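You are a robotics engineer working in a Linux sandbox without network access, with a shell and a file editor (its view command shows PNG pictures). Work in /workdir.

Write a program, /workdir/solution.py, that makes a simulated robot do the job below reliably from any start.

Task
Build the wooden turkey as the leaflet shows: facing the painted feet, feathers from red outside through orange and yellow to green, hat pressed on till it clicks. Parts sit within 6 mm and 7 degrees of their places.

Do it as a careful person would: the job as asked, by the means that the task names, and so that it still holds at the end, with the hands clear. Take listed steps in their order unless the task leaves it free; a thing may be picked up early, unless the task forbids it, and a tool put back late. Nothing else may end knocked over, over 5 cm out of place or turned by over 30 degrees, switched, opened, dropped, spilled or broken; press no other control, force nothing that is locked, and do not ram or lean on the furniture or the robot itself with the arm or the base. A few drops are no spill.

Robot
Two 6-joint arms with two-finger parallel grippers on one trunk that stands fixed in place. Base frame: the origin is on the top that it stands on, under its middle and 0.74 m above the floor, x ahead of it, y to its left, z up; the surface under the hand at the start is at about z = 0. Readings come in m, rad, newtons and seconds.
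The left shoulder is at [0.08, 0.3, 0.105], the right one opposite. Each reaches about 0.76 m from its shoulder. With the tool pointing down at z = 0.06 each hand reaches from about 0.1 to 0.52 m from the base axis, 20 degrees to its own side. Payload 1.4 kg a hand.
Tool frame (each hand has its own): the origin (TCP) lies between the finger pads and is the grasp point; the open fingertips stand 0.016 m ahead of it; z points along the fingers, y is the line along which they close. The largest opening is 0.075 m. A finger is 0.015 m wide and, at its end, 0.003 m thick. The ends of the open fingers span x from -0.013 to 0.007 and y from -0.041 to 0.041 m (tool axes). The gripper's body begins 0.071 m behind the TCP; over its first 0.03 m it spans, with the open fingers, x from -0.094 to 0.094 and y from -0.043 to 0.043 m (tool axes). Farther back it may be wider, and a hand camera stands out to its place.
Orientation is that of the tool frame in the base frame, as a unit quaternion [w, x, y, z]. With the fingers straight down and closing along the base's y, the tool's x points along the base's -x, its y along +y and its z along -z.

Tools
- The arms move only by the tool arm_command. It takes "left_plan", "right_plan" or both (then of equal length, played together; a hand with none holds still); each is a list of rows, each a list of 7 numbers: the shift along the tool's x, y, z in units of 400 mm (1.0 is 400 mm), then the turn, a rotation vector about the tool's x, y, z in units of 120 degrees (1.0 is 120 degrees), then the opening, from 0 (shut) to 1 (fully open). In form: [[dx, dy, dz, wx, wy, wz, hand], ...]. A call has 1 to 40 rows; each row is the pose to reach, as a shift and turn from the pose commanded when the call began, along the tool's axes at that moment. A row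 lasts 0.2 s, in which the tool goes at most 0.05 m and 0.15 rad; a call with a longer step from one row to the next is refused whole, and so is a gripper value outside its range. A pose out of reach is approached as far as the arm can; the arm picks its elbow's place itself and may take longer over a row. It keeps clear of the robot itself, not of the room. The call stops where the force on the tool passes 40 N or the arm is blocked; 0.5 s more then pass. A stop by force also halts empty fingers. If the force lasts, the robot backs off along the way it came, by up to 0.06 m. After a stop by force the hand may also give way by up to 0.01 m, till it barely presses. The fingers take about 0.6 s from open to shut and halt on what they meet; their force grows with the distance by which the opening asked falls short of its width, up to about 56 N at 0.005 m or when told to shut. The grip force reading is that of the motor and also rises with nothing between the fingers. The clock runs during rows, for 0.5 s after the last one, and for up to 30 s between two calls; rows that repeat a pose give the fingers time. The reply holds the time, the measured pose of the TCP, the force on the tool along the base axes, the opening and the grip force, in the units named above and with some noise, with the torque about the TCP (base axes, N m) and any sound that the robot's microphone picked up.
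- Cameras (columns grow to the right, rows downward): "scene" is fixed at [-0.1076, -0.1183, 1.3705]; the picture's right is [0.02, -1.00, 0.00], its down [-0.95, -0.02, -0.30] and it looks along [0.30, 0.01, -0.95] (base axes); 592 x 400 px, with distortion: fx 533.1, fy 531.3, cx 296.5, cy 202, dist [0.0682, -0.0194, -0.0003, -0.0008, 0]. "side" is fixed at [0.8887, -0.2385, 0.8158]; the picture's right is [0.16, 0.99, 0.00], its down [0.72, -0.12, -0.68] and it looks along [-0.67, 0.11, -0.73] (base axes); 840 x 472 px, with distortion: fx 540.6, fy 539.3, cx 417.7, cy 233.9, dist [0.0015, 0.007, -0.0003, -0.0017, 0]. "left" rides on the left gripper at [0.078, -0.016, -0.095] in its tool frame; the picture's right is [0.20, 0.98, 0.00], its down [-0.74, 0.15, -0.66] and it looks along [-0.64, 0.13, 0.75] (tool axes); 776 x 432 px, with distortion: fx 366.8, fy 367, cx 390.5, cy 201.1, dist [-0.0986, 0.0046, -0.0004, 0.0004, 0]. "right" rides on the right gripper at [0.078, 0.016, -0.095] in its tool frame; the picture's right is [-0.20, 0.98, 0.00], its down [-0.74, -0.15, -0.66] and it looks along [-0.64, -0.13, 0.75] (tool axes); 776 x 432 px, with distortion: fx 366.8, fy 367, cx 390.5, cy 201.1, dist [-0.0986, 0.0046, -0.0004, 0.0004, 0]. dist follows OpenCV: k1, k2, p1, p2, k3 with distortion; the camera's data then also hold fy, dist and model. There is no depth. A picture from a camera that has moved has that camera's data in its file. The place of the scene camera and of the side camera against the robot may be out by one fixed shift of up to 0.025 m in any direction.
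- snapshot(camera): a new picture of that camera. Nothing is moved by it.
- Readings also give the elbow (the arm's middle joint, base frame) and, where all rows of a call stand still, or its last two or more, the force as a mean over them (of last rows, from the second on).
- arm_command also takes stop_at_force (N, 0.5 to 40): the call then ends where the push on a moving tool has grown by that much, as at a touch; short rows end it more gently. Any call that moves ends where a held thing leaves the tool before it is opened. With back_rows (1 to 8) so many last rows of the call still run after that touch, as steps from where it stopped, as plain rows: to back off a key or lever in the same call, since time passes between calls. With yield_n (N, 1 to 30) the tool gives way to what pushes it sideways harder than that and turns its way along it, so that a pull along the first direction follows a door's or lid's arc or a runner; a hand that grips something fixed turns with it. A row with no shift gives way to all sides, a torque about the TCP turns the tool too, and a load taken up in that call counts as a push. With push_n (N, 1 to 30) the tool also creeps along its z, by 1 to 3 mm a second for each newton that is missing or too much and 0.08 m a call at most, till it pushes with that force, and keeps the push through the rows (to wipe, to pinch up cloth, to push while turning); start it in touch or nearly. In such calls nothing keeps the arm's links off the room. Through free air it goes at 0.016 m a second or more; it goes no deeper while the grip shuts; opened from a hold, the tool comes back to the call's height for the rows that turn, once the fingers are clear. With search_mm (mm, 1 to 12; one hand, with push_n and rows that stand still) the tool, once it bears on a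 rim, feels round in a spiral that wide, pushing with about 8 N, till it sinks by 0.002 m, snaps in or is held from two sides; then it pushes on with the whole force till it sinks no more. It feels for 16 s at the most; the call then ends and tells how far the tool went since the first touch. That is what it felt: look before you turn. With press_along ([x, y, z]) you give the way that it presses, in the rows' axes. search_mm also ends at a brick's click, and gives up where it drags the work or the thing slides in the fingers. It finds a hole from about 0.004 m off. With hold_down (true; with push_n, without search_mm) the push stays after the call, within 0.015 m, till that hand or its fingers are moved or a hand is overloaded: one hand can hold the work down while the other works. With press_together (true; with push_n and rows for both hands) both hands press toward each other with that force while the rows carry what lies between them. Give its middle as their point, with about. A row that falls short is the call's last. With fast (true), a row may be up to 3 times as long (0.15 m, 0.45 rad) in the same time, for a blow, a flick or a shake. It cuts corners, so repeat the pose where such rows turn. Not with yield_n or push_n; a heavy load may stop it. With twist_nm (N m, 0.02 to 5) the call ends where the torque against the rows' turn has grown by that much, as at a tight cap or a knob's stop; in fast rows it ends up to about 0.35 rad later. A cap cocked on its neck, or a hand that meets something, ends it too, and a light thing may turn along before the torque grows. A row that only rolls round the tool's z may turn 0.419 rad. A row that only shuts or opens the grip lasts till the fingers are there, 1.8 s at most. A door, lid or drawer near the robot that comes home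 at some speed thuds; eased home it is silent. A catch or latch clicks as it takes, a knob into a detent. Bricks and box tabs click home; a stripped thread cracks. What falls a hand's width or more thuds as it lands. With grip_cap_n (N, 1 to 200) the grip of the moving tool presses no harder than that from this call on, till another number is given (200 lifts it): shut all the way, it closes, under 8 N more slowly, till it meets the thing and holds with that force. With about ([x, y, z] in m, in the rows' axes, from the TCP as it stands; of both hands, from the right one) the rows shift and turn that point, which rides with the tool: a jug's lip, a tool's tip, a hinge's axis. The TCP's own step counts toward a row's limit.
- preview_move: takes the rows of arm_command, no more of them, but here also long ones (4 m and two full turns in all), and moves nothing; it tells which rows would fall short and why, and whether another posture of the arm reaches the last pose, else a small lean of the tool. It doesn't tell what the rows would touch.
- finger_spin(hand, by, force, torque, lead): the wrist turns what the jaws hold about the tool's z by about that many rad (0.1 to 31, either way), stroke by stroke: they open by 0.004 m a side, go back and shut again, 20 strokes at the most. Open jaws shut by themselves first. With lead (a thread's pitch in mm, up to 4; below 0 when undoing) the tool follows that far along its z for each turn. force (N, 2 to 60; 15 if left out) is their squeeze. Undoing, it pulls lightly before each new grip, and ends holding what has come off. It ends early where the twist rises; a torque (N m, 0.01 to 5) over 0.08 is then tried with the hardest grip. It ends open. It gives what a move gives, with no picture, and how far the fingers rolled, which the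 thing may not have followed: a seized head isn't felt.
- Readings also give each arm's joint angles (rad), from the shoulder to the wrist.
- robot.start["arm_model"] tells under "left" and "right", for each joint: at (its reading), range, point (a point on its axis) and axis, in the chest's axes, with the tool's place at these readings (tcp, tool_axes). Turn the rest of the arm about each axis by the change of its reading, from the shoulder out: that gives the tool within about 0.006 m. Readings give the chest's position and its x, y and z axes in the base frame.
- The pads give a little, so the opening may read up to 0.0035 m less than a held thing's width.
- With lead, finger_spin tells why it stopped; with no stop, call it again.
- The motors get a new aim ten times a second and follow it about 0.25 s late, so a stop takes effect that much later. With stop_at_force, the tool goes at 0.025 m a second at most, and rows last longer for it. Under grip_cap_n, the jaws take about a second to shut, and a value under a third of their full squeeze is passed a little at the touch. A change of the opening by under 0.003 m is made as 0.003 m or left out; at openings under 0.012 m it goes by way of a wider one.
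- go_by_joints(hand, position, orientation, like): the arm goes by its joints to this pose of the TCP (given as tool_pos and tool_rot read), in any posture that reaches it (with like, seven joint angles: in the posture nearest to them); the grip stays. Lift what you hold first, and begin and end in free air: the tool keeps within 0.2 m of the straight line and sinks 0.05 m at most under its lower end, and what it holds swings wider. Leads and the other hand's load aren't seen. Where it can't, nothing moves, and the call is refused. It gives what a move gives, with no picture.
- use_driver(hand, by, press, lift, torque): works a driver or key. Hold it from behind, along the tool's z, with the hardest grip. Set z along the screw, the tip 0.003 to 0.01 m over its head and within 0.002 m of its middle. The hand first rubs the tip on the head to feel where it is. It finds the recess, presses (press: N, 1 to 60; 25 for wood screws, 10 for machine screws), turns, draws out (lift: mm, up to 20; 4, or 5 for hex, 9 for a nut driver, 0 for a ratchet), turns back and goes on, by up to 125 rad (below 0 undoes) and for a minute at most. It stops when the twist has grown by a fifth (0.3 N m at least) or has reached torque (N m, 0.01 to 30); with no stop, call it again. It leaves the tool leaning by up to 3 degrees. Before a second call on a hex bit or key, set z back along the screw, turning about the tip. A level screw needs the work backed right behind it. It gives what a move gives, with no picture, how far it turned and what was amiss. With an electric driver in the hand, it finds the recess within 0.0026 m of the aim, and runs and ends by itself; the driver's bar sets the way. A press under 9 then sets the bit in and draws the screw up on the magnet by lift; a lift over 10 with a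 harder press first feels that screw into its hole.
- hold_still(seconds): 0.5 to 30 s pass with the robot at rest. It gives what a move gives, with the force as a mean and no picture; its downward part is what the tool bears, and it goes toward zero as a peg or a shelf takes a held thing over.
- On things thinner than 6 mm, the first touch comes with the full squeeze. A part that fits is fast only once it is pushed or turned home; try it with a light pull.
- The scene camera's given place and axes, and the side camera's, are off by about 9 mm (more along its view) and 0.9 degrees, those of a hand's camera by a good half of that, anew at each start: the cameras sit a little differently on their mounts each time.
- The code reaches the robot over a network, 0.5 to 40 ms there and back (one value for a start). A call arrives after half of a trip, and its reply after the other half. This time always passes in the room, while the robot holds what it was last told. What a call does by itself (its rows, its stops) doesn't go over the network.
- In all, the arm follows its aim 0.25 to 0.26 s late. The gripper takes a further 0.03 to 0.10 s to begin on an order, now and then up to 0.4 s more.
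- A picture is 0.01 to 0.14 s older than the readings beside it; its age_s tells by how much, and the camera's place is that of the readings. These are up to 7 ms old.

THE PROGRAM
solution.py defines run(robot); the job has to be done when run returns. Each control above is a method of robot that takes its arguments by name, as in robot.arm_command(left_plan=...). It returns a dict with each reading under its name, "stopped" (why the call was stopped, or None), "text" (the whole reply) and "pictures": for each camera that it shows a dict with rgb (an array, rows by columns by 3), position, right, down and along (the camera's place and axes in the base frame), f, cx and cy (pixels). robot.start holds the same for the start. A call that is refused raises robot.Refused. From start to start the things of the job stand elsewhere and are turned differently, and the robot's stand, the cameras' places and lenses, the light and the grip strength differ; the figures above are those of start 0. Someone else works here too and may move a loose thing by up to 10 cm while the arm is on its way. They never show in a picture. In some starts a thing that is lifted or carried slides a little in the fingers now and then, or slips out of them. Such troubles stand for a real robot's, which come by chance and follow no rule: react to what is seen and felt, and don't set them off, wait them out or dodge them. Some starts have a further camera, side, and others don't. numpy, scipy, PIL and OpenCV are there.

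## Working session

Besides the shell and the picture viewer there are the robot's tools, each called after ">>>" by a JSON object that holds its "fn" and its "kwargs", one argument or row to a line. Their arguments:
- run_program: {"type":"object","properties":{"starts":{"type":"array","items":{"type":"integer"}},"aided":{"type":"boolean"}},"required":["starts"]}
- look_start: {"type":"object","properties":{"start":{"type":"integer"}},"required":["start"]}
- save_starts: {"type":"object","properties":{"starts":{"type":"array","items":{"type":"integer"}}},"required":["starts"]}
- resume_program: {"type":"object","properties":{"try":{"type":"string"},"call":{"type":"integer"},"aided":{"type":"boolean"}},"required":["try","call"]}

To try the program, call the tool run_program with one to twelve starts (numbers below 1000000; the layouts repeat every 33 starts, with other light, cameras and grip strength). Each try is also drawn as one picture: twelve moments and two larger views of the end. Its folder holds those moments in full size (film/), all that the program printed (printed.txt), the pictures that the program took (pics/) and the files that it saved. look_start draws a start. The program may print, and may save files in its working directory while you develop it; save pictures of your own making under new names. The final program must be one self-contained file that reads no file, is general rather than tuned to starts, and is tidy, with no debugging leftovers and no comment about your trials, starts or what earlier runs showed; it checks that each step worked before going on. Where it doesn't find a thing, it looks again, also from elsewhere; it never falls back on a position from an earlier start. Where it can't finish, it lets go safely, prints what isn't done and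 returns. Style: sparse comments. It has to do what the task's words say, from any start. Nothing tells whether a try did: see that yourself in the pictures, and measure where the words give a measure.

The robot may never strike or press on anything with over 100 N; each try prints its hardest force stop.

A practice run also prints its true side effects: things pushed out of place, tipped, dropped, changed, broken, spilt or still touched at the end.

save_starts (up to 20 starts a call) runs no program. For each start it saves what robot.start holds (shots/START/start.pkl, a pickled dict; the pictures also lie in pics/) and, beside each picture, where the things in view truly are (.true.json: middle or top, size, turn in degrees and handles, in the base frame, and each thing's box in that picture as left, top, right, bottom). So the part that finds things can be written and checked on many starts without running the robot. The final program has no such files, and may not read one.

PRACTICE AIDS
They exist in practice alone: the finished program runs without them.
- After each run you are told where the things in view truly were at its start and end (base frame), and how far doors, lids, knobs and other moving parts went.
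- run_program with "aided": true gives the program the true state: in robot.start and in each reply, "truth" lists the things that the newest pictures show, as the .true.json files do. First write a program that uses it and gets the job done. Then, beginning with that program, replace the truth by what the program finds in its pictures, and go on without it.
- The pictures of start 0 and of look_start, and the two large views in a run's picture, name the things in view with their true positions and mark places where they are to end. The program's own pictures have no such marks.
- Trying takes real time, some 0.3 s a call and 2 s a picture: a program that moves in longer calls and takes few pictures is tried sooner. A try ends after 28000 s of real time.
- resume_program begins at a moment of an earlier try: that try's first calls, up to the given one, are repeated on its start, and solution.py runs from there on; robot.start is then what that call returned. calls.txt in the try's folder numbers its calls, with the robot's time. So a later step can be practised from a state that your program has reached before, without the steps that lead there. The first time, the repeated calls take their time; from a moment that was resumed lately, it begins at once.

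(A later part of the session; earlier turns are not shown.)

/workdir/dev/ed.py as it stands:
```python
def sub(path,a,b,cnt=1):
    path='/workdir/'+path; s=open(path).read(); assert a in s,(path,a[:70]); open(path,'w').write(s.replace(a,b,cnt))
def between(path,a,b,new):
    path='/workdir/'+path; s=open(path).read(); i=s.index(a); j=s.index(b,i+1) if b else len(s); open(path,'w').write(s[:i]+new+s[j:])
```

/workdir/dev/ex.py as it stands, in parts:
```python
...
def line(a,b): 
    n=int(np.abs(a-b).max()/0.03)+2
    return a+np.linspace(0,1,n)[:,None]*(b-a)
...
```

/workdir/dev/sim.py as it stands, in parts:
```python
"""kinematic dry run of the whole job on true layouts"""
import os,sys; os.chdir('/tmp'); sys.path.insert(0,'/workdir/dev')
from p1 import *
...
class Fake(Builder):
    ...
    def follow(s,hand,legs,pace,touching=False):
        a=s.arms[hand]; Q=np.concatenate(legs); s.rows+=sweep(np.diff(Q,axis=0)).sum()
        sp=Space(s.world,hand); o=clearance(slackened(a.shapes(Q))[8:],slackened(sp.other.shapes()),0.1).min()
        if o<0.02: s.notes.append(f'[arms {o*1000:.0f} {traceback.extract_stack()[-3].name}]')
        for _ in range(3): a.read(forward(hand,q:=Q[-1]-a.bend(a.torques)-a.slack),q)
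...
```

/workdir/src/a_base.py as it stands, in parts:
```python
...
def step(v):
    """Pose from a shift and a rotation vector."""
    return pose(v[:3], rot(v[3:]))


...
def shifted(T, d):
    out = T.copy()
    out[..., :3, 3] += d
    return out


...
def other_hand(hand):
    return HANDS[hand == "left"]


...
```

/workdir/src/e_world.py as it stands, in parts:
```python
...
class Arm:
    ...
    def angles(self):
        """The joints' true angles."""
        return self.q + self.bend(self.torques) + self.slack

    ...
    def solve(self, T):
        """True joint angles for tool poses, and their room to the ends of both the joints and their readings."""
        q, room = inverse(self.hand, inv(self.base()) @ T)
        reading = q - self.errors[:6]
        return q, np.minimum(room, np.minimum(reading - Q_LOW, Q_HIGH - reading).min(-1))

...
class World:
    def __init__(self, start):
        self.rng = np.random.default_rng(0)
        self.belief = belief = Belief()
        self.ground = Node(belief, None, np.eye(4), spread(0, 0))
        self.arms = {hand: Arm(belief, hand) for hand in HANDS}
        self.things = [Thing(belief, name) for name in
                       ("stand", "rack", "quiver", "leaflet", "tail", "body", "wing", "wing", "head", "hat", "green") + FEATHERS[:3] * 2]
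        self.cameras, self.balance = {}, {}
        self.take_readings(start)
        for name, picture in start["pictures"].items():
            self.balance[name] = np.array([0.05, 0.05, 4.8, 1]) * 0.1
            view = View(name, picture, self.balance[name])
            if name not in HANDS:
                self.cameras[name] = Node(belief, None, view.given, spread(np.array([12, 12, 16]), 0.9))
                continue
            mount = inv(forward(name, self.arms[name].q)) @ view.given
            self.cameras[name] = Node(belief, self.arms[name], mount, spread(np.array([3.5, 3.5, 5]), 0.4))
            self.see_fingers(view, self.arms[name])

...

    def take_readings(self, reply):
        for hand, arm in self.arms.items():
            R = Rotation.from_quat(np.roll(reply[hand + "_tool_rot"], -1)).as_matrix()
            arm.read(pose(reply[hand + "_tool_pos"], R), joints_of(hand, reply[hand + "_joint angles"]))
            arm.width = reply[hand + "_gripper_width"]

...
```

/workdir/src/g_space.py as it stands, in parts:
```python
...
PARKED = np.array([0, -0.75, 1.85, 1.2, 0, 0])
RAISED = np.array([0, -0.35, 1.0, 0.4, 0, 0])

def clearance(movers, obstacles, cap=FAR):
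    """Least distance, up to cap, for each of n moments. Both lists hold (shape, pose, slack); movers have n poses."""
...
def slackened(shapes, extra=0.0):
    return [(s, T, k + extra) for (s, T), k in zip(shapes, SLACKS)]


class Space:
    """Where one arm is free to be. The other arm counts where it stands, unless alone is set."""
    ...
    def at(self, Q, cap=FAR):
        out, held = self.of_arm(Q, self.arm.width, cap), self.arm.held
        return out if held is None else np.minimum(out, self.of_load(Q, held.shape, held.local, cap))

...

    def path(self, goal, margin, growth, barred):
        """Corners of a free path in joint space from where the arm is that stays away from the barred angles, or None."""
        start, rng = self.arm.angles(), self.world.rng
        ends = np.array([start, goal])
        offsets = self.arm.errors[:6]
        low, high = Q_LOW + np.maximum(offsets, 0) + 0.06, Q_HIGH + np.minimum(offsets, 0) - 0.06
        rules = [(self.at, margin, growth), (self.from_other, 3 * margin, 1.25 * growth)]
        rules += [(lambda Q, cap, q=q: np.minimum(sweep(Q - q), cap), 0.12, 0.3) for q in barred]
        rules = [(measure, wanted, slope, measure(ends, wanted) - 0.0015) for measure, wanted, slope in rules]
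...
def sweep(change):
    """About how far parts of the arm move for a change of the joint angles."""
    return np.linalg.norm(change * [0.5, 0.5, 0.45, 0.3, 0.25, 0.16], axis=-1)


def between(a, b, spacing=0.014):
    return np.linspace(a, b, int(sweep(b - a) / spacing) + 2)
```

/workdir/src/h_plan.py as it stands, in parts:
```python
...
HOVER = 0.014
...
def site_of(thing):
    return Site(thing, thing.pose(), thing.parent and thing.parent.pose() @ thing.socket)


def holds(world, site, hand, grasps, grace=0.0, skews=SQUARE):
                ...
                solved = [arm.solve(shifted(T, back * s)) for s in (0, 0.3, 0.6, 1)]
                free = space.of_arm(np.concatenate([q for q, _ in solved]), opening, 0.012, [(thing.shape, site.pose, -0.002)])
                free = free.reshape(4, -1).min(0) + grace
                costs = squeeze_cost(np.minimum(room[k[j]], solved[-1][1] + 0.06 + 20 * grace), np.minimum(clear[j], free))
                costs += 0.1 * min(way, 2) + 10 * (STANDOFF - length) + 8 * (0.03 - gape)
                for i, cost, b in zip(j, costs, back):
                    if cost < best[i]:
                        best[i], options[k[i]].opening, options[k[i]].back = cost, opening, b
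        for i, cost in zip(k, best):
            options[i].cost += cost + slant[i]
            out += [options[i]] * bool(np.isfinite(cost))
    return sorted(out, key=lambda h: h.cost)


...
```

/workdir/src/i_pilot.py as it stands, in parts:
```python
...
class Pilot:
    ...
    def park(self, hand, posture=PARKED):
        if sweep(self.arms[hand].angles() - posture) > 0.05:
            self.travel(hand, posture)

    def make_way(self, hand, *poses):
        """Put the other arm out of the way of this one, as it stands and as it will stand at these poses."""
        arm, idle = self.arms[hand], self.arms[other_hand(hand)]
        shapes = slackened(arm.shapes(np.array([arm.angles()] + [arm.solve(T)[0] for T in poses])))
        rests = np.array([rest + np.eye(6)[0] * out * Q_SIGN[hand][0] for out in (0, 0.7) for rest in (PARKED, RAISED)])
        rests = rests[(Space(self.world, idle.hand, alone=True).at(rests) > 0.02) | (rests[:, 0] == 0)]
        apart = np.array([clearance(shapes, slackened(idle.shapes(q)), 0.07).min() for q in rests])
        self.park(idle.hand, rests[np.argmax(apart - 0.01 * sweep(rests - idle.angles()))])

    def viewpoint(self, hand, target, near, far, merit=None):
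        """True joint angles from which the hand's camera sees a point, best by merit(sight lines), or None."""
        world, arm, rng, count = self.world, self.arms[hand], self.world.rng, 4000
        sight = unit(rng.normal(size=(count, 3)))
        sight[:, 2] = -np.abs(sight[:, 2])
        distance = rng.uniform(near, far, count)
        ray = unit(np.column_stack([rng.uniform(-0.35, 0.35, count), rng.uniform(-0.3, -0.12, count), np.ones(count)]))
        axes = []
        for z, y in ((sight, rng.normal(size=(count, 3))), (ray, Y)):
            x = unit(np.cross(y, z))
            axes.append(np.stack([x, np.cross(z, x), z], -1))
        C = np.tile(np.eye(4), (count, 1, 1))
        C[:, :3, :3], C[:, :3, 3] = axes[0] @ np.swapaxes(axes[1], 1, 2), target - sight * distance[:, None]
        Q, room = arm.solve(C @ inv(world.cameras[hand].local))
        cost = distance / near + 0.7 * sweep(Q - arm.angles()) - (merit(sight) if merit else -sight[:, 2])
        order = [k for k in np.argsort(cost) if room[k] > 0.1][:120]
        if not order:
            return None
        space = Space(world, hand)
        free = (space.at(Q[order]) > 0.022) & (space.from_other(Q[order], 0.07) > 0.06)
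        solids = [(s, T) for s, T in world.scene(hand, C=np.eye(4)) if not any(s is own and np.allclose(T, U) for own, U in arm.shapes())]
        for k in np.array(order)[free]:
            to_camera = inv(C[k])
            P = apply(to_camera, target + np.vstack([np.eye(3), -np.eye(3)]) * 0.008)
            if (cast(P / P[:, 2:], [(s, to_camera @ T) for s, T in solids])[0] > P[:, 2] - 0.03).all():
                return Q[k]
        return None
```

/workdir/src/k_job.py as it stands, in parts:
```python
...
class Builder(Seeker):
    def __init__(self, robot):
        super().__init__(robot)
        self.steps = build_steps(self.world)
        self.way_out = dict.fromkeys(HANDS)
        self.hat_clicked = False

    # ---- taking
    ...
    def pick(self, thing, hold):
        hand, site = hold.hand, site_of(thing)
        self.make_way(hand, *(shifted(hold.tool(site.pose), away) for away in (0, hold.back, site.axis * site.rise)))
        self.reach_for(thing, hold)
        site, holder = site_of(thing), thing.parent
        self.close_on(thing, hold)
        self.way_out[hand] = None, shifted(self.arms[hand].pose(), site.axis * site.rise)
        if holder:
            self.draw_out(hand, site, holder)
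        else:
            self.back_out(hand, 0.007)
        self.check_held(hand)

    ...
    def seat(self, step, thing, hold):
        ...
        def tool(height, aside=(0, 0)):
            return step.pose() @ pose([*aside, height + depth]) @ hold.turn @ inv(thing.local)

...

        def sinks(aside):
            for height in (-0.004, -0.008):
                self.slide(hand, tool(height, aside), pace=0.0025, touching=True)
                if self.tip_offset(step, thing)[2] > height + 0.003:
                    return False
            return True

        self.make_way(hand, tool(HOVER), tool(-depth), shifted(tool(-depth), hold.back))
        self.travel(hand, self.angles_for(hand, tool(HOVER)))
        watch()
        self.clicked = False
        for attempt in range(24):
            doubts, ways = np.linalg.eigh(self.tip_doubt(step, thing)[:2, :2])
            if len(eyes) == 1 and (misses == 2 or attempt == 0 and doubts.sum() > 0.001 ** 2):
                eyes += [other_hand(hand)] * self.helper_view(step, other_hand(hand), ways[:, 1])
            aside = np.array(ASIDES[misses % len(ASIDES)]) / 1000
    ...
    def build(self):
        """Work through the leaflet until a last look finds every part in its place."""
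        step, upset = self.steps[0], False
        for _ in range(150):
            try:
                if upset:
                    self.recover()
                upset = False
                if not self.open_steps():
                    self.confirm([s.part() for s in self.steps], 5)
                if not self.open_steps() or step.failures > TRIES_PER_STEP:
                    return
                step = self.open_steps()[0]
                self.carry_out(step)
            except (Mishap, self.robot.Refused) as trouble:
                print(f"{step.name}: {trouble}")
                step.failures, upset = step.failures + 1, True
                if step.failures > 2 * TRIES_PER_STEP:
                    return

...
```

```bash
cd /workdir; python3 - <<'E'
import sys; sys.path.insert(0,'/workdir/dev')
from ed import *
sub('dev/sim.py',"""        if o<0.02: s.notes.append(f'[arms {o*1000:.0f} {traceback.extract_stack()[-3].name}]')""","""        if o<0.02: s.notes.append(f'[arms {o*1000:.0f} {traceback.extract_stack()[-3].name}]'+(f' {hand} {np.degrees(Q[-1]).round()} other {np.degrees(sp.other.angles()).round()} {s.line[-6:]}\\n' if os.environ.get('V') else ''))""")
E
export OMP_NUM_THREADS=1 OPENBLAS_NUM_THREADS=1 V=1; (timeout 560 python3 dev/sim.py 28 12 > /tmp/sa.txt 2>&1 &) ; timeout 560 python3 dev/sim.py 5 23; sleep 5; cat /tmp/sa.txt
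```

```text
 5 (0.34,-0.22,-177) ta bo wi wi>> he> ha re>> re or or ye ye gr  38s sweep 64 [arms -5 travel] left [-86.  38.  63.  23. -31.  39.] other [  0. -20.  57.  23.  -0.  -0.] e>> re
 [arms -5 seat] left [-85.  38.  65.  20. -30.  39.] other [  0. -20.  57.  23.  -0.  -0.] e>> re
 [arms 0 sinks] left [-85.  38.  66.  19. -30.  39.] other [  0. -20.  57.  23.  -0.  -0.] e>> re
 [arms 4 sinks] left [-85.  38.  67.  18. -30.  40.] other [  0. -20.  57.  23.  -0.  -0.] e>> re
 [arms 6 seat] left [-83.  38.  68.  16. -29.  40.] other [  0. -20.  57.  23.  -0.  -0.] e>> re
 [arms 6 back_out] left [-87.  28.  78.  18. -32.  38.] other [  0. -20.  57.  23.  -0.  -0.] e>> re
 [arms 6 travel] left [  0. -20.  57.  23.   0.   0.] other [  0. -20.  57.  23.  -0.  -0.]  re or

23 (0.32,-0.17, 166) ta bo wi wi>> he ha re>>> re or or ye>> ye gr  44s sweep 70 [arms 10 travel] left [-91.  34.  62.  60. -60. -62.] other [ -0. -43. 106.  69.  -0.  -0.] >>> re
 [arms 4 seat] left [-89.  33.  64.  56. -60. -60.] other [ -0. -43. 106.  69.  -0.  -0.] >>> re
 [arms 3 sinks] left [-89.  33.  65.  54. -59. -59.] other [ -0. -43. 106.  69.  -0.  -0.] >>> re
 [arms 3 sinks] left [-88.  33.  66.  53. -59. -59.] other [ -0. -43. 106.  69.  -0.  -0.] >>> re
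 [arms 1 seat] left [-87.  33.  68.  49. -59. -57.] other [ -0. -43. 106.  69.  -0.  -0.] >>> re
 [arms 1 back_out] left [-91.  34.  63.  59. -60. -62.] other [ -0. -43. 106.  69.  -0.  -0.] >>> re
 [arms 9 travel] left [  0. -20.  57.  23.   0.   0.] other [ -0. -43. 106.  69.  -0.  -0.]  re or
 [arms 9 travel] left [-86.  37.  49.  63. -57. -55.] other [  0. -20.  57.  23.  -0.  -0.]  or or
 [arms 9 seat] left [-85.  36.  53.  59. -57. -54.] other [  0. -20.  57.  23.  -0.  -0.]  or or
 [arms 16 sinks] left [-85.  36.  54.  57. -56. -53.] other [  0. -20.  57.  23.  -0.  -0.]  or or
 [arms 19 sinks] left [-84.  36.  55.  56. -56. -53.] other [  0. -20.  57.  23.  -0.  -0.]  or or
 [arms -13 back_out] left [-89.  36.  51.  68. -59. -61.] other [  0. -20.  57.  23.  -0.  -0.]  or or
 [arms -12 travel] left [  0. -20.  57.  23.   0.   0.] other [  0. -20.  57.  23.  -0.  -0.]  or ye

28 (0.33,-0.18,-178) ta bo wi wi>> he ha re>> re or or ye ye gr  40s sweep 64 [arms -31 travel] left [-90.  41.  50.  50. -42.  27.] other [  0. -20.  57.  23.  -0.  -0.] e>> re
 [arms -31 seat] left [-89.  40.  54.  46. -41.  28.] other [  0. -20.  57.  23.  -0.  -0.] e>> re
 [arms -27 sinks] left [-89.  40.  55.  45. -41.  28.] other [  0. -20.  57.  23.  -0.  -0.] e>> re
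 [arms -23 sinks] left [-88.  40.  56.  44. -40.  29.] other [  0. -20.  57.  23.  -0.  -0.] e>> re
 [arms -21 seat] left [-87.  39.  59.  41. -40.  30.] other [  0. -20.  57.  23.  -0.  -0.] e>> re
 [arms -17 travel] right [  0. -43. 106.  69.   0.   0.] other [-87.  39.  59.  41. -40.  30.] e>> re
 [arms -12 back_out] left [-90.  35.  60.  45. -41.  27.] other [  0. -43. 106.  69.   0.  -0.] e>> re
 [arms 13 travel] left [  0. -20.  57.  23.   0.   0.] other [  0. -43. 106.  69.   0.  -0.]  re or

12 (0.38,-0.15, 118) ta bo wi>> wi he ha re re or or ye ye gr  33s sweep 59 [arms 3 travel] right [90. 42. 54. 79. 60. 83.] other [  0. -43. 106.  69.   0.  -0.]  ye gr
 [arms 3 reach_for] right [86. 39. 62. 67. 59. 76.] other [  0. -43. 106.  69.   0.  -0.]  ye gr
 [arms 2 reach_for] right [84. 39. 65. 61. 59. 72.] other [  0. -43. 106.  69.   0.  -0.]  ye gr
 [arms -4 draw_out] right [84. 39. 57. 69. 59. 72.] other [ -0. -43. 106.  69.   0.  -0.]  ye gr
 [arms 9 travel] left [  0. -20.  57.  23.   0.   0.] other [84. 39. 57. 69. 59. 72.]  ye gr
 [arms 5 travel] right [ 23. -33. 117.  36.  -4.  -2.] other [  0. -20.  57.  23.  -0.  -0.]  ye gr
```

```bash
cd /workdir; cat > /tmp/e3.py <<'E'
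import sys; sys.path.insert(0,'/workdir/dev')
from ed import *
sub('src/g_space.py',"RAISED = np.array([0, -0.35, 1.0, 0.4, 0, 0])","RESTS = np.array([PARKED, [0, -0.35, 1.0, 0.4, 0, 0], [0.7, -0.75, 1.85, 1.2, 0, 0], [1.5, 0.1, 0.9, 0.4, 0, 0]])")
sub('src/g_space.py',"""    def path(self""","""    @functools.cached_property
    def rests(self):
        \"\"\"The postures in which the other arm can wait.\"\"\"
        rests = RESTS * [Q_SIGN[self.arm.hand][0], 1, 1, 1, 1, 1]
        return rests[(Space(self.world, self.other.hand, alone=True).at(rests) > 0.02) | (rests[:, 0] == 0)]

    def from_rests(self, Q, cap):
        \"\"\"Clearance from the other arm in each of its waiting postures.\"\"\"
        shapes = slackened(self.arm.shapes(Q))
        return np.array([clearance(shapes, slackened(self.other.shapes(rest)), cap) for rest in self.rests])

    def path(self""")
between('src/i_pilot.py',"""        arm, idle = self.arms[hand], self.arms[other_hand(hand)]
        shapes = slack""","    def viewpoint","""        space = Space(self.world, hand)
        apart = space.from_rests(np.array([space.arm.angles()] + [space.arm.solve(T)[0] for T in poses]), 0.07).min(1)
        self.park(space.other.hand, space.rests[np.argmax(apart - 0.01 * sweep(space.rests - space.other.angles()))])

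""")
sub('src/h_plan.py',"""        for i, cost in zip(k, best):
            options[i].cost += cost + slant[i]
            out += [options[i]] * bool(np.isfinite(cost))
""","""        k, best = k[np.isfinite(best)], best[np.isfinite(best)]
        if len(k):
            leaving = arm.solve(shifted(tools[k], np.array([options[i].back for i in k])))[0]
            crowd = space.from_rests(np.concatenate([stages[0][0][k], stages[2][0][k], leaving]), 0.06).reshape(-1, 3, len(k)).min(1).max(0)
            for i, cost in zip(k[crowd > 0.01], (best + ((0.06 - crowd) / 0.025) ** 2)[crowd > 0.01]):
                options[i].cost += cost + slant[i] + world.ill_fame(hand, tools[i])
                out.append(options[i])
""")
sub('src/e_world.py',"""        self.cameras, self.balance = {}, {}
""","""        self.cameras, self.balance, self.failed_poses = {}, {}, []
""")
sub('src/e_world.py',"""    def take_readings(self, reply):""","""    def ill_fame(self, hand, T):
        \"\"\"A cost for a pose of the tool like those at which something went wrong.\"\"\"
        gaps = [gap(T, U) for h, U in self.failed_poses if h == hand]
        return sum(0.8 * math.exp(-(distance / 0.04) ** 2 - (angle / 0.5) ** 2) for distance, angle in gaps)

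    def take_readings(self, reply):""")
sub('src/k_job.py',"""        hand, site = hold.hand, site_of(thing)
""","""        hand, site = hold.hand, site_of(thing)
        self.trying = [(hand, hold.tool(site.pose))]
""")
sub('src/k_job.py',"""        self.make_way(hand, tool(HOVER), tool(-depth)""","""        self.trying = [(hand, tool(-depth))]
        self.make_way(hand, tool(HOVER), tool(-depth)""")
sub('src/k_job.py',"        self.hat_clicked = False\n","        self.hat_clicked, self.trying = False, []\n")
sub('src/k_job.py',"""                step.failures, upset = step.failures + 1, True
""","""                self.world.failed_poses += self.trying
                step.failures, upset, self.trying = step.failures + 1, True, []
""")
E
python3 /tmp/e3.py; export OMP_NUM_THREADS=1 OPENBLAS_NUM_THREADS=1 V=1; (timeout 560 python3 dev/sim.py 28 12 0 24 30 > /tmp/sa.txt 2>&1 &) ; timeout 560 python3 dev/sim.py 5 23 17 11 27; sleep 15; cat /tmp/sa.txt
```

```text
 5 (0.34,-0.22,-177) ta bo wi wi>> he> ha re>> re>> or or ye ye gr  45s sweep 69
23 (0.32,-0.17, 166) ta bo wi wi>> he ha re>>> re or or ye>> ye gr  43s sweep 72
17 (0.28,-0.17, 162) ta bo wi wi>> he ha re> re or or ye ye gr  38s sweep 58
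11 (0.36,-0.20,  -8) ta bo wi>> wi he>> ha re re>> or or> ye ye gr  42s sweep 71
27 (0.33,-0.22, 170) ta bo wi wi>> he ha re>> re or or ye>> ye gr  32s sweep 68
28 (0.33,-0.18,-178) ta bo wi wi>> he ha re>> re or or ye ye gr  34s sweep 65
12 (0.38,-0.15, 118) ta bo wi>> wi he ha re re or or ye ye gr>  40s sweep 59
 0 (0.33,-0.11, 173) ta bo wi wi>> he ha re>> re or or ye ye gr  40s sweep 61
24 (0.31,-0.24, -90) ta bo wi wi>> he> ha re re or or ye ye gr  31s sweep 59
30 (0.23,0.04,  22) ta bo wi> wi>> he>> ha re> re or> or ye ye gr  34s sweep 63
```

>>> {"fn": "run_program", "kwargs": {
  "starts": [1,2,3,4,5,6]
}}

```text
start 1: the program ran to its end; ended at 921 s after 758 calls; force stops 0; side effects: none; picture: runs/032_start1/film.png
truly, at the start (base frame, m): turkey stand middle [0.401, -0.164, 0.013], turned -68.0 degrees; tail block middle [0.513, -0.422, 0.069], turned -92.0 degrees; turkey body middle [0.181, -0.414, 0.053], turned -77.0 degrees; turkey wing middle [0.364, -0.404, 0.032], turned 88.0 degrees; turkey wing middle [0.361, -0.513, 0.032], turned -92.0 degrees; turkey head middle [0.199, -0.618, 0.009], turned 40.0 degrees; red feather middle [0.239, 0.088, 0.076], turned -76.0 degrees; orange feather middle [0.307, 0.188, 0.076], turned -76.0 degrees; yellow feather middle [0.345, 0.031, 0.076], turned -76.0 degrees; green feather middle [0.226, 0.141, 0.076], turned -76.0 degrees; yellow feather middle [0.32, 0.136, 0.076], turned -76.0 degrees; orange feather middle [0.251, 0.036, 0.076], turned -76.0 degrees; red feather middle [0.332, 0.084, 0.076], turned -76.0 degrees; turkey hat middle [0.155, -0.222, 0.015], turned -73.0 degrees; parts holder middle [0.437, -0.46, 0.013], turned -92.0 degrees; feather holder middle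 [0.28, 0.098, 0.011], turned -76.0 degrees
truly, at the end (base frame, m): turkey stand middle [0.401, -0.164, 0.013], turned -68.0 degrees; tail block middle [0.443, -0.147, 0.069], turned 112.0 degrees; turkey body middle [0.387, -0.169, 0.065], turned 112.0 degrees; turkey wing middle [0.365, -0.113, 0.079], turned 112.0 degrees; turkey wing middle [0.409, -0.226, 0.079], turned -68.0 degrees; turkey head middle [0.383, -0.171, 0.148], turned -68.0 degrees; red feather middle [0.475, -0.23, 0.137], turned -68.0 degrees; orange feather middle [0.419, -0.088, 0.158], turned -68.0 degrees; yellow feather middle [0.454, -0.181, 0.172], turned -68.0 degrees; green feather middle [0.442, -0.148, 0.177], turned -68.0 degrees; yellow feather middle [0.43, -0.115, 0.172], turned -68.0 degrees; orange feather middle [0.466, -0.207, 0.158], turned -68.0 degrees; red feather middle [0.41, -0.066, 0.137], turned -68.0 degrees; turkey hat middle [0.387, -0.169, 0.205], turned -118.0 degrees; feather holder middle [0.279, 0.098, 0.011], turned -76.0 degrees; parts holder middle [0.437, -0.46, 0.013], turned -92.0 degrees
red: the right arm is held up
red: the left arm is held up
orange: the right arm is held up
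orange: the left arm is held up
yellow: the left arm is held up
The turkey is built.

start 2: the program ran to its end; ended at 503 s after 450 calls; force stops 0; side effects: none; picture: runs/032_start2/film.png
truly, at the start (base frame, m): turkey stand middle [0.367, -0.119, 0.013], turned 2.0 degrees; tail block middle [0.445, -0.331, 0.069], turned -90.0 degrees; turkey body middle [0.21, -0.353, 0.053], turned 57.0 degrees; turkey wing middle [0.295, -0.316, 0.032], turned 90.0 degrees; turkey wing middle [0.295, -0.425, 0.032], turned -90.0 degrees; turkey head middle [0.247, -0.545, 0.009], turned -109.0 degrees; red feather middle [0.346, 0.281, 0.076], turned -97.0 degrees; orange feather middle [0.446, 0.35, 0.076], turned -97.0 degrees; yellow feather middle [0.426, 0.189, 0.076], turned -97.0 degrees; green feather middle [0.353, 0.334, 0.076], turned -97.0 degrees; yellow feather middle [0.439, 0.296, 0.076], turned -97.0 degrees; orange feather middle [0.34, 0.227, 0.076], turned -97.0 degrees; red feather middle [0.434, 0.238, 0.076], turned -97.0 degrees; turkey hat middle [0.288, 0.04, 0.015], turned -156.0 degrees; feather holder middle [0.388, 0.275, 0.011], turned -97.0 degrees; parts holder middle [0.37, -0.37, 0.013], turned -90.0 degrees
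truly, at the end (base frame, m): turkey stand middle [0.367, -0.119, 0.013], turned 2.0 degrees; tail block middle [0.365, -0.074, 0.069], turned 1.0 degrees; turkey body middle [0.367, -0.134, 0.065], turned 2.0 degrees; turkey wing middle [0.428, -0.132, 0.079], turned 2.0 degrees; turkey wing middle [0.307, -0.136, 0.079], turned -178.0 degrees; turkey head middle [0.368, -0.139, 0.148], turned 2.0 degrees; red feather middle [0.346, 0.281, 0.076], turned -97.0 degrees; orange feather middle [0.446, 0.35, 0.076], turned -97.0 degrees; yellow feather middle [0.426, 0.189, 0.076], turned -97.0 degrees; green feather middle [0.353, 0.334, 0.076], turned -97.0 degrees; yellow feather middle [0.439, 0.296, 0.076], turned -97.0 degrees; orange feather middle [0.34, 0.227, 0.076], turned -97.0 degrees; red feather middle [0.434, 0.238, 0.076], turned -97.0 degrees; turkey hat middle [0.288, 0.04, 0.015], turned -156.0 degrees; parts holder middle [0.37, -0.37, 0.013], turned -90.0 degrees; feather holder middle [0.388, 0.275, 0.011], turned -97.0 degrees
head: the left arm is held up
hat: the hat is not as it was thought to be
hat: the hat is not as it was thought to be
hat: the hat is not as it was thought to be
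hat: the hat is not as it was thought to be
hat: the hat is not as it was thought to be
hat: the hat is not as it was thought to be
hat: the hat is not as it was thought to be
hat: the hat is not as it was thought to be
hat: the hat is not as it was thought to be
hat: the hat is not as it was thought to be
hat: the hat is not as it was thought to be
Not done: hat, red, red, orange, orange, yellow, yellow, green, the hat's click

start 3: the program ran to its end; ended at 1194 s after 1008 calls; force stops 0; side effects: none; picture: runs/032_start3/film.png
truly, at the start (base frame, m): turkey stand middle [0.241, -0.159, 0.013], turned -87.0 degrees; tail block middle [0.494, -0.496, 0.069], turned -91.0 degrees; turkey body middle [0.255, -0.371, 0.053], turned 13.0 degrees; turkey wing middle [0.344, -0.48, 0.032], turned 89.0 degrees; turkey wing middle [0.343, -0.589, 0.032], turned -91.0 degrees; turkey head middle [0.108, -0.463, 0.009], turned 7.0 degrees; red feather middle [0.324, 0.114, 0.076], turned -102.0 degrees; orange feather middle [0.429, 0.174, 0.076], turned -102.0 degrees; yellow feather middle [0.396, 0.016, 0.076], turned -102.0 degrees; green feather middle [0.336, 0.167, 0.076], turned -102.0 degrees; yellow feather middle [0.418, 0.122, 0.076], turned -102.0 degrees; orange feather middle [0.313, 0.061, 0.076], turned -102.0 degrees; red feather middle [0.407, 0.069, 0.076], turned -102.0 degrees; turkey hat middle [0.407, -0.095, 0.015], turned -127.0 degrees; feather holder middle [0.366, 0.105, 0.011], turned -102.0 degrees; parts holder middle [0.418, -0.535, 0.013], turned -91.0 degrees
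truly, at the end (base frame, m): turkey stand middle [0.241, -0.159, 0.013], turned -87.0 degrees; tail block middle [0.286, -0.157, 0.069], turned 93.0 degrees; turkey body middle [0.226, -0.16, 0.065], turned 93.0 degrees; turkey wing middle [0.224, -0.099, 0.079], turned 93.0 degrees; turkey wing middle [0.229, -0.22, 0.079], turned -87.0 degrees; turkey head middle [0.221, -0.16, 0.148], turned -87.0 degrees; red feather middle [0.28, -0.069, 0.137], turned -87.0 degrees; orange feather middle [0.287, -0.221, 0.158], turned 93.0 degrees; yellow feather middle [0.283, -0.122, 0.172], turned -87.0 degrees; green feather middle [0.286, -0.157, 0.177], turned 93.0 degrees; yellow feather middle [0.286, -0.192, 0.172], turned -87.0 degrees; orange feather middle [0.282, -0.093, 0.158], turned -87.0 degrees; red feather middle [0.293, -0.245, 0.137], turned -87.0 degrees; turkey hat middle [0.226, -0.16, 0.205], turned -151.0 degrees; feather holder middle [0.368, 0.103, 0.011], turned -103.0 degrees; parts holder middle [0.418, -0.535, 0.013], turned -91.0 degrees
hat: the left arm is held up
hat: the left arm is held up
hat: the left arm is held up
hat: the left arm is held up
hat: the left arm is held up
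hat: the left arm is held up
orange: the orange is not as it was thought to be
orange: the fingers shut to 41 mm on the orange
orange: the fingers shut to 38 mm on the orange
orange: the orange is not as it was thought to be
orange: the orange is not as it was thought to be
orange: the left arm is held up
orange: the left arm is held up
yellow: the yellow sticks in the quiver
green: the left arm was stopped: stopped in row 16 (left hand): the arm was blocked (forearm on something outside); the commanded pose is now the measured one
The turkey is built.

start 4: the program ran to its end; ended at 280 s after 256 calls; force stops 0; side effects: tk wing0 is still touched; picture: runs/032_start4/film.png
truly, at the start (base frame, m): turkey stand middle [0.354, -0.206, 0.013], turned -15.0 degrees; tail block middle [0.459, -0.477, 0.069], turned -106.0 degrees; turkey body middle [0.181, -0.473, 0.018], turned -111.0 degrees; turkey wing middle [0.318, -0.422, 0.032], turned 74.0 degrees; turkey wing middle [0.289, -0.527, 0.032], turned -106.0 degrees; turkey head middle [0.361, -0.333, 0.013], turned 38.0 degrees; red feather middle [0.221, 0.167, 0.076], turned -106.0 degrees; orange feather middle [0.329, 0.221, 0.076], turned -106.0 degrees; yellow feather middle [0.286, 0.065, 0.076], turned -106.0 degrees; green feather middle [0.235, 0.219, 0.076], turned -106.0 degrees; yellow feather middle [0.315, 0.169, 0.076], turned -106.0 degrees; orange feather middle [0.207, 0.115, 0.076], turned -106.0 degrees; red feather middle [0.301, 0.117, 0.076], turned -106.0 degrees; turkey hat middle [0.462, -0.061, 0.015], turned -97.0 degrees; feather holder middle [0.262, 0.155, 0.011], turned -106.0 degrees; parts holder middle [0.376, -0.495, 0.013], turned -106.0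 degrees
truly, at the end (base frame, m): turkey stand middle [0.354, -0.206, 0.013], turned -15.0 degrees; tail block middle [0.366, -0.163, 0.069], turned -15.0 degrees; turkey body middle [0.35, -0.221, 0.065], turned 165.0 degrees; turkey wing middle [0.486, 0.077, 0.333], turned 21.0 degrees; turkey wing middle [0.289, -0.527, 0.032], turned -106.0 degrees; turkey head middle [0.361, -0.333, 0.013], turned 38.0 degrees; red feather middle [0.221, 0.167, 0.076], turned -106.0 degrees; orange feather middle [0.329, 0.221, 0.076], turned -106.0 degrees; yellow feather middle [0.286, 0.065, 0.076], turned -106.0 degrees; green feather middle [0.235, 0.219, 0.076], turned -106.0 degrees; yellow feather middle [0.315, 0.169, 0.076], turned -106.0 degrees; orange feather middle [0.207, 0.115, 0.076], turned -106.0 degrees; red feather middle [0.301, 0.117, 0.076], turned -106.0 degrees; turkey hat middle [0.462, -0.061, 0.015], turned -97.0 degrees; turkey leaflet middle [0.639, -0.054, 0.133], turned -91.0 degrees; feather holder middle [0.262, 0.155, 0.011], turned -106.0 degrees
wing: the left arm is held up
wing: the left arm is held up
wing: the left arm is held up
wing: the left arm is held up
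wing: the left arm is held up
wing: the left arm is held up
wing: the left arm is held up
wing: the left arm is held up
wing: the left arm is held up
wing: the left arm is held up
wing: the left arm is held up
clearing the hands: the left arm is held up
clearing the hands: there is no place to put the wing down
clearing the hands: there is no place to put the wing down
Not done: wing, wing, head, hat, red, red, orange, orange, yellow, yellow, green, the hat's click

start 5: the program ran to its end; ended at 1119 s after 939 calls; force stops 0; side effects: none; picture: runs/032_start5/film.png
truly, at the start (base frame, m): turkey stand middle [0.34, -0.224, 0.013], turned -177.0 degrees; tail block middle [0.37, -0.498, 0.069], turned -87.0 degrees; turkey body middle [0.103, -0.573, 0.053], turned 29.0 degrees; turkey wing middle [0.219, -0.491, 0.032], turned 93.0 degrees; turkey wing middle [0.225, -0.6, 0.032], turned -87.0 degrees; turkey head middle [0.284, -0.366, 0.009], turned 124.0 degrees; red feather middle [0.184, 0.093, 0.076], turned -91.0 degrees; orange feather middle [0.275, 0.173, 0.076], turned -91.0 degrees; yellow feather middle [0.273, 0.011, 0.076], turned -91.0 degrees; green feather middle [0.184, 0.147, 0.076], turned -91.0 degrees; yellow feather middle [0.274, 0.119, 0.076], turned -91.0 degrees; orange feather middle [0.183, 0.039, 0.076], turned -91.0 degrees; red feather middle [0.273, 0.065, 0.076], turned -91.0 degrees; turkey hat middle [0.161, -0.184, 0.015], turned -105.0 degrees; turkey leaflet middle [0.576, -0.16, 0.133], turned -91.0 degrees; feather holder middle [0.226, 0.092, 0.011], turned -91.0 degrees
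truly, at the end (base frame, m): turkey stand middle [0.34, -0.224, 0.013], turned -177.0 degrees; tail block middle [0.342, -0.269, 0.069], turned 3.0 degrees; turkey body middle [0.34, -0.209, 0.065], turned -177.0 degrees; turkey wing middle [0.279, -0.212, 0.079], turned -177.0 degrees; turkey wing middle [0.4, -0.206, 0.079], turned 3.0 degrees; turkey head middle [0.339, -0.203, 0.148], turned -178.0 degrees; red feather middle [0.254, -0.274, 0.137], turned -177.0 degrees; orange feather middle [0.279, -0.271, 0.158], turned 3.0 degrees; yellow feather middle [0.377, -0.267, 0.172], turned -177.0 degrees; green feather middle [0.342, -0.271, 0.177], turned -177.0 degrees; yellow feather middle [0.308, -0.271, 0.172], turned -177.0 degrees; orange feather middle [0.406, -0.266, 0.158], turned -177.0 degrees; red feather middle [0.43, -0.264, 0.137], turned -177.0 degrees; turkey hat middle [0.339, -0.206, 0.205], turned 152.0 degrees; feather holder middle [0.226, 0.092, 0.011], turned -91.0 degrees; parts holder middle [0.297, -0.542, 0.013], turned -87.0 degrees
wing: the left arm is held up
hat: the left arm is held up
red: the left arm is held up
red: the left arm is held up
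red: the left arm is held up
red: the left arm is held up
red: the left arm is held up
red: the left arm is held up
red: the left arm is held up
red: the left arm is held up
orange: the left arm is held up
orange: the left arm is held up
orange: the left arm is held up
orange: the left arm is held up
orange: the orange does not go home
yellow: the left arm is held up
yellow: the left arm is held up
yellow: the left arm is held up
yellow: the left arm is held up
yellow: the left arm is held up
yellow: the left arm is held up
yellow: the left arm is held up
yellow: the left arm is held up
yellow: the left arm is held up
green: the left arm is held up
The turkey is built.

start 6: the program ran to its end; ended at 689 s after 667 calls; force stops 0; side effects: none; picture: runs/032_start6/film.png
truly, at the start (base frame, m): turkey stand middle [0.359, -0.16, 0.013], turned 128.0 degrees; tail block middle [0.317, -0.441, 0.069], turned -76.0 degrees; turkey body middle [0.287, -0.658, 0.053], turned 91.0 degrees; turkey wing middle [0.168, -0.463, 0.032], turned 104.0 degrees; turkey wing middle [0.194, -0.569, 0.032], turned -76.0 degrees; turkey head middle [0.4, -0.576, 0.01], turned 12.0 degrees; red feather middle [0.248, 0.103, 0.076], turned -74.0 degrees; orange feather middle [0.312, 0.206, 0.076], turned -74.0 degrees; yellow feather middle [0.357, 0.05, 0.076], turned -74.0 degrees; green feather middle [0.233, 0.155, 0.076], turned -74.0 degrees; yellow feather middle [0.327, 0.154, 0.076], turned -74.0 degrees; orange feather middle [0.263, 0.051, 0.076], turned -74.0 degrees; red feather middle [0.342, 0.102, 0.076], turned -74.0 degrees; turkey hat middle [0.17, -0.24, 0.015], turned 124.0 degrees; feather holder middle [0.289, 0.114, 0.011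], turned -74.0 degrees; parts holder middle [0.254, -0.498, 0.013], turned -76.0 degrees
truly, at the end (base frame, m): turkey stand middle [0.359, -0.16, 0.013], turned 128.0 degrees; tail block middle [0.323, -0.188, 0.069], turned -52.0 degrees; turkey body middle [0.371, -0.151, 0.065], turned 127.0 degrees; turkey wing middle [0.408, -0.198, 0.079], turned -53.0 degrees; turkey wing middle [0.335, -0.103, 0.079], turned 127.0 degrees; turkey head middle [0.374, -0.149, 0.149], turned 127.0 degrees; red feather middle [0.248, 0.103, 0.076], turned -74.0 degrees; orange feather middle [0.312, 0.206, 0.076], turned -74.0 degrees; yellow feather middle [0.357, 0.05, 0.076], turned -74.0 degrees; green feather middle [0.233, 0.155, 0.076], turned -74.0 degrees; yellow feather middle [0.327, 0.154, 0.076], turned -74.0 degrees; orange feather middle [0.263, 0.051, 0.076], turned -74.0 degrees; red feather middle [0.342, 0.102, 0.076], turned -74.0 degrees; turkey hat middle [0.186, -0.274, 0.015], turned -178.0 degrees; parts holder middle [0.254, -0.498, 0.013], turned -76.0 degrees; feather holder middle [0.289, 0.114, 0.011], turned -74.0 degrees
wing: the wing does not go in
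hat: no free way for the right arm
hat: no free way for the right arm
hat: the right arm cannot follow the way planned
hat: no free way for the right arm
hat: the fingers shut to 42 mm on the hat
hat: the fingers shut to 0 mm on the hat
hat: the hat is not as it was thought to be
hat: the hat is not as it was thought to be
hat: no free way for the right arm
hat: the hat is not as it was thought to be
hat: the hat is not as it was thought to be
Not done: hat, red, red, orange, orange, yellow, yellow, green, the hat's click
```

```bash
cd /workdir; dev/S; awk 'NR%8==2' /tmp/mon.txt | tr '\n' ';'
```

```text
## 032_start1 time 1180 1070 758 920.9 click True ho 3 helper 4 short 2 0 0 2 1 1 0 -1 1 2 
!!! MISHAP call 349 the right arm is held up
!!! MISHAP call 392 the left arm is held up
!!! MISHAP call 554 the right arm is held up
!!! MISHAP call 560 the left arm is held up
!!! MISHAP call 671 the left arm is held up
## 032_start2 time 614 520 450 502.2 click False ho 4 helper 0 short 1 -1 -2 
survey done; missing ['body']
  FOUND body in right at [ 213.1 -363.3   52.9] z [-0. -0.  1.] in None was None
!!! MISHAP call 301 the left arm is held up
!!! MISHAP call 340 the hat is not as it was thought to be
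!!! MISHAP call 349 the hat is not as it was thought to be
!!! MISHAP call 358 the hat is not as it was thought to be
!!! MISHAP call 367 the hat is not as it was thought to be
!!! MISHAP call 378 the hat is not as it was thought to be
!!! MISHAP call 387 the hat is not as it was thought to be
!!! MISHAP call 398 the hat is not as it was thought to be
!!! MISHAP call 411 the hat is not as it was thought to be
!!! MISHAP call 422 the hat is not as it was thought to be
## 032_start3 time 1427 1298 1008 1193.5 click True ho 8 helper 3 short 3 4 3 -2 6 0 0 0 2 9 10 9 9 11 7 10 9 7 9 7 10 -3 14 12 14 13 -1 
!!! MISHAP call 303 the left arm is held up
!!! MISHAP call 307 the left arm is held up
!!! MISHAP call 311 the left arm is held up
!!! MISHAP call 315 the left arm is held up
!!! MISHAP call 319 the left arm is held up
!!! MISHAP call 323 the left arm is held up
!!! MISHAP call 553 the orange is not as it was thought to be
!!! MISHAP call 596 the fingers shut to 41 mm on the orange
!!! MISHAP call 617 the fingers shut to 38 mm on the orange
  FOUND orange in left at [234.2 220.1   3. ] z [0.4 0.9 0. ] in None was None
!!! MISHAP call 646 the orange is not as it was thought to be
!!! MISHAP call 653 the orange is not as it was thought to be
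## 032_start4 time 338 296 256 280.1 click False ho 3 helper 0 short 4 1 
  FOUND hat in left at [457.8 -49.9  14.8] z [-0. -0.  1.] in None was [460.9 -44.2  16.5]
!!! MISHAP call 141 the left arm is held up
!!! MISHAP call 145 the left arm is held up
!!! MISHAP call 149 the left arm is held up
!!! MISHAP call 216 the left arm is held up
!!! MISHAP call 221 the left arm is held up
!!! MISHAP call 226 the left arm is held up
!!! MISHAP call 231 the left arm is held up
!!! MISHAP call 236 the left arm is held up
!!! MISHAP call 241 the left arm is held up
!!! MISHAP call 246 the left arm is held up
!!! MISHAP call 251 the left arm is held up
## 032_start5 time 1387 1257 939 1119.1 click True ho 9 helper 6 short 0 -0 2 4 -2 -1 -2 -1 2 -2 
  FOUND hat in left at [ 154.6 -180.    14.9] z [-0. -0.  1.] in None was None
!!! MISHAP call 189 the left arm is held up
!!! MISHAP call 292 the left arm is held up
!!! MISHAP call 401 the left arm is held up
!!! MISHAP call 438 the left arm is held up
!!! MISHAP call 444 the left arm is held up
!!! MISHAP call 448 the left arm is held up
!!! MISHAP call 452 the left arm is held up
!!! MISHAP call 456 the left arm is held up
!!! MISHAP call 460 the left arm is held up
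!!! MISHAP call 464 the left arm is held up
!!! MISHAP call 593 the left arm is held up
## 032_start6 time 846 768 667 688.9 click False ho 2 helper 8 short 1 -1 -2 
!!! MISHAP call 367 the wing does not go in
!!! MISHAP call 551 no free way for the right arm
!!! MISHAP call 559 no free way for the right arm
!!! MISHAP call 563 the right arm cannot follow the way planned
!!! MISHAP call 573 no free way for the right arm
!!! MISHAP call 583 the fingers shut to 42 mm on the hat
!!! MISHAP call 603 the fingers shut to 0 mm on the hat
  FOUND hat in side at [ 205.2 -270.    16.5] z [ 0.9 -0.3 -0.3] in None was None
!!! MISHAP call 618 the hat is not as it was thought to be
!!! MISHAP call 627 the hat is not as it was thought to be
!!! MISHAP call 641 no free way for the right arm
!!! MISHAP call 648 the hat is not as it was thought to be
01:43:32 0 347 0.62;01:47:32 18 1265 0.79;01:51:32 15 1144 0.37;01:55:32 12 1001 0.37;01:59:33 9 885 0.37;02:03:33 6 717 0.45;02:07:33 3 567 0.25;
```

```bash
cd /workdir; ls; wc -l src/*.py; ls dev; cat solution.py; ls -d */ | head -50
```

```text
dev
pics
runs
shots
solution.py
src
start0
   205 src/a_base.py
   167 src/b_shapes.py
   214 src/c_kit.py
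   285 src/d_vision.py
   350 src/e_world.py
   135 src/f_find.py
   157 src/g_space.py
   257 src/h_plan.py
   217 src/i_pilot.py
    73 src/j_seek.py
   378 src/k_job.py
  2438 total
005_start16.png
005_start4.png
F.pkl
G.pkl
L
M
M.pkl
P.pkl
S
__pycache__
a.png
b.png
ba.py
c.png
cal_009_start0_left.pkl
cal_009_start0_right.pkl
cal_009_start5_left.pkl
cal_009_start5_right.pkl
cams.pkl
cams2.pkl
col.pkl
col.py
col2.py
d.png
dbg.py
dv.py
ed.py
ex.py
f1.py
fit.py
g1.py
g2.py
j1.py
j2.py
j3.py
j4.py
j5.py
k0.py
k1.py
k2.py
k3.py
k4.py
k5.py
k6.py
m0.png
m1.png
m2.png
mont.py
o1.txt
o2.txt
o_00516_0.png
o_00516_1.png
o_00516_10.png
o_00516_11.png
o_00516_12.png
o_00516_13.png
o_00516_14.png
o_00516_15.png
o_00516_16.png
o_00516_17.png
o_00516_18.png
o_00516_19.png
o_00516_2.png
o_00516_20.png
o_00516_21.png
o_00516_22.png
o_00516_23.png
o_00516_24.png
o_00516_25.png
o_00516_26.png
o_00516_27.png
o_00516_3.png
o_00516_4.png
o_00516_5.png
o_00516_6.png
o_00516_7.png
o_00516_8.png
o_00516_9.png
o_0054_0.png
o_0054_1.png
o_0054_2.png
o_0054_3.png
o_0054_4.png
o_0054_5.png
o_0054_6.png
o_0054_7.png
o_0054_8.png
o_0054_9.png
o_00716_11.png
o_00716_12.png
o_00716_13.png
o_00716_14.png
o_00716_15.png
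o_00716_17.png
o_00716_19.png
o_00716_20.png
o_00716_21.png
o_00716_22.png
o_00716_23.png
o_00716_5.png
o_00716_6.png
o_00716_7.png
o_00716_9.png
old_kit.py
p1.py
p2.py
p3.py
p4.py
p5.py
pkit.py
q1.py
r1.py
r2.py
s1.py
sim.py
t1.py
t2.py
t3.py
t4.py
t5.py
t6.py
tr.py
tr_.py
import os,sys; os.environ['OMP_NUM_THREADS']=os.environ['OPENBLAS_NUM_THREADS']='1'; sys.path.insert(0,'/workdir/dev')
from dbg import *
cv2.setNumThreads(1)
def run(robot): whole(robot)
dev/
pics/
runs/
shots/
src/
start0/
```

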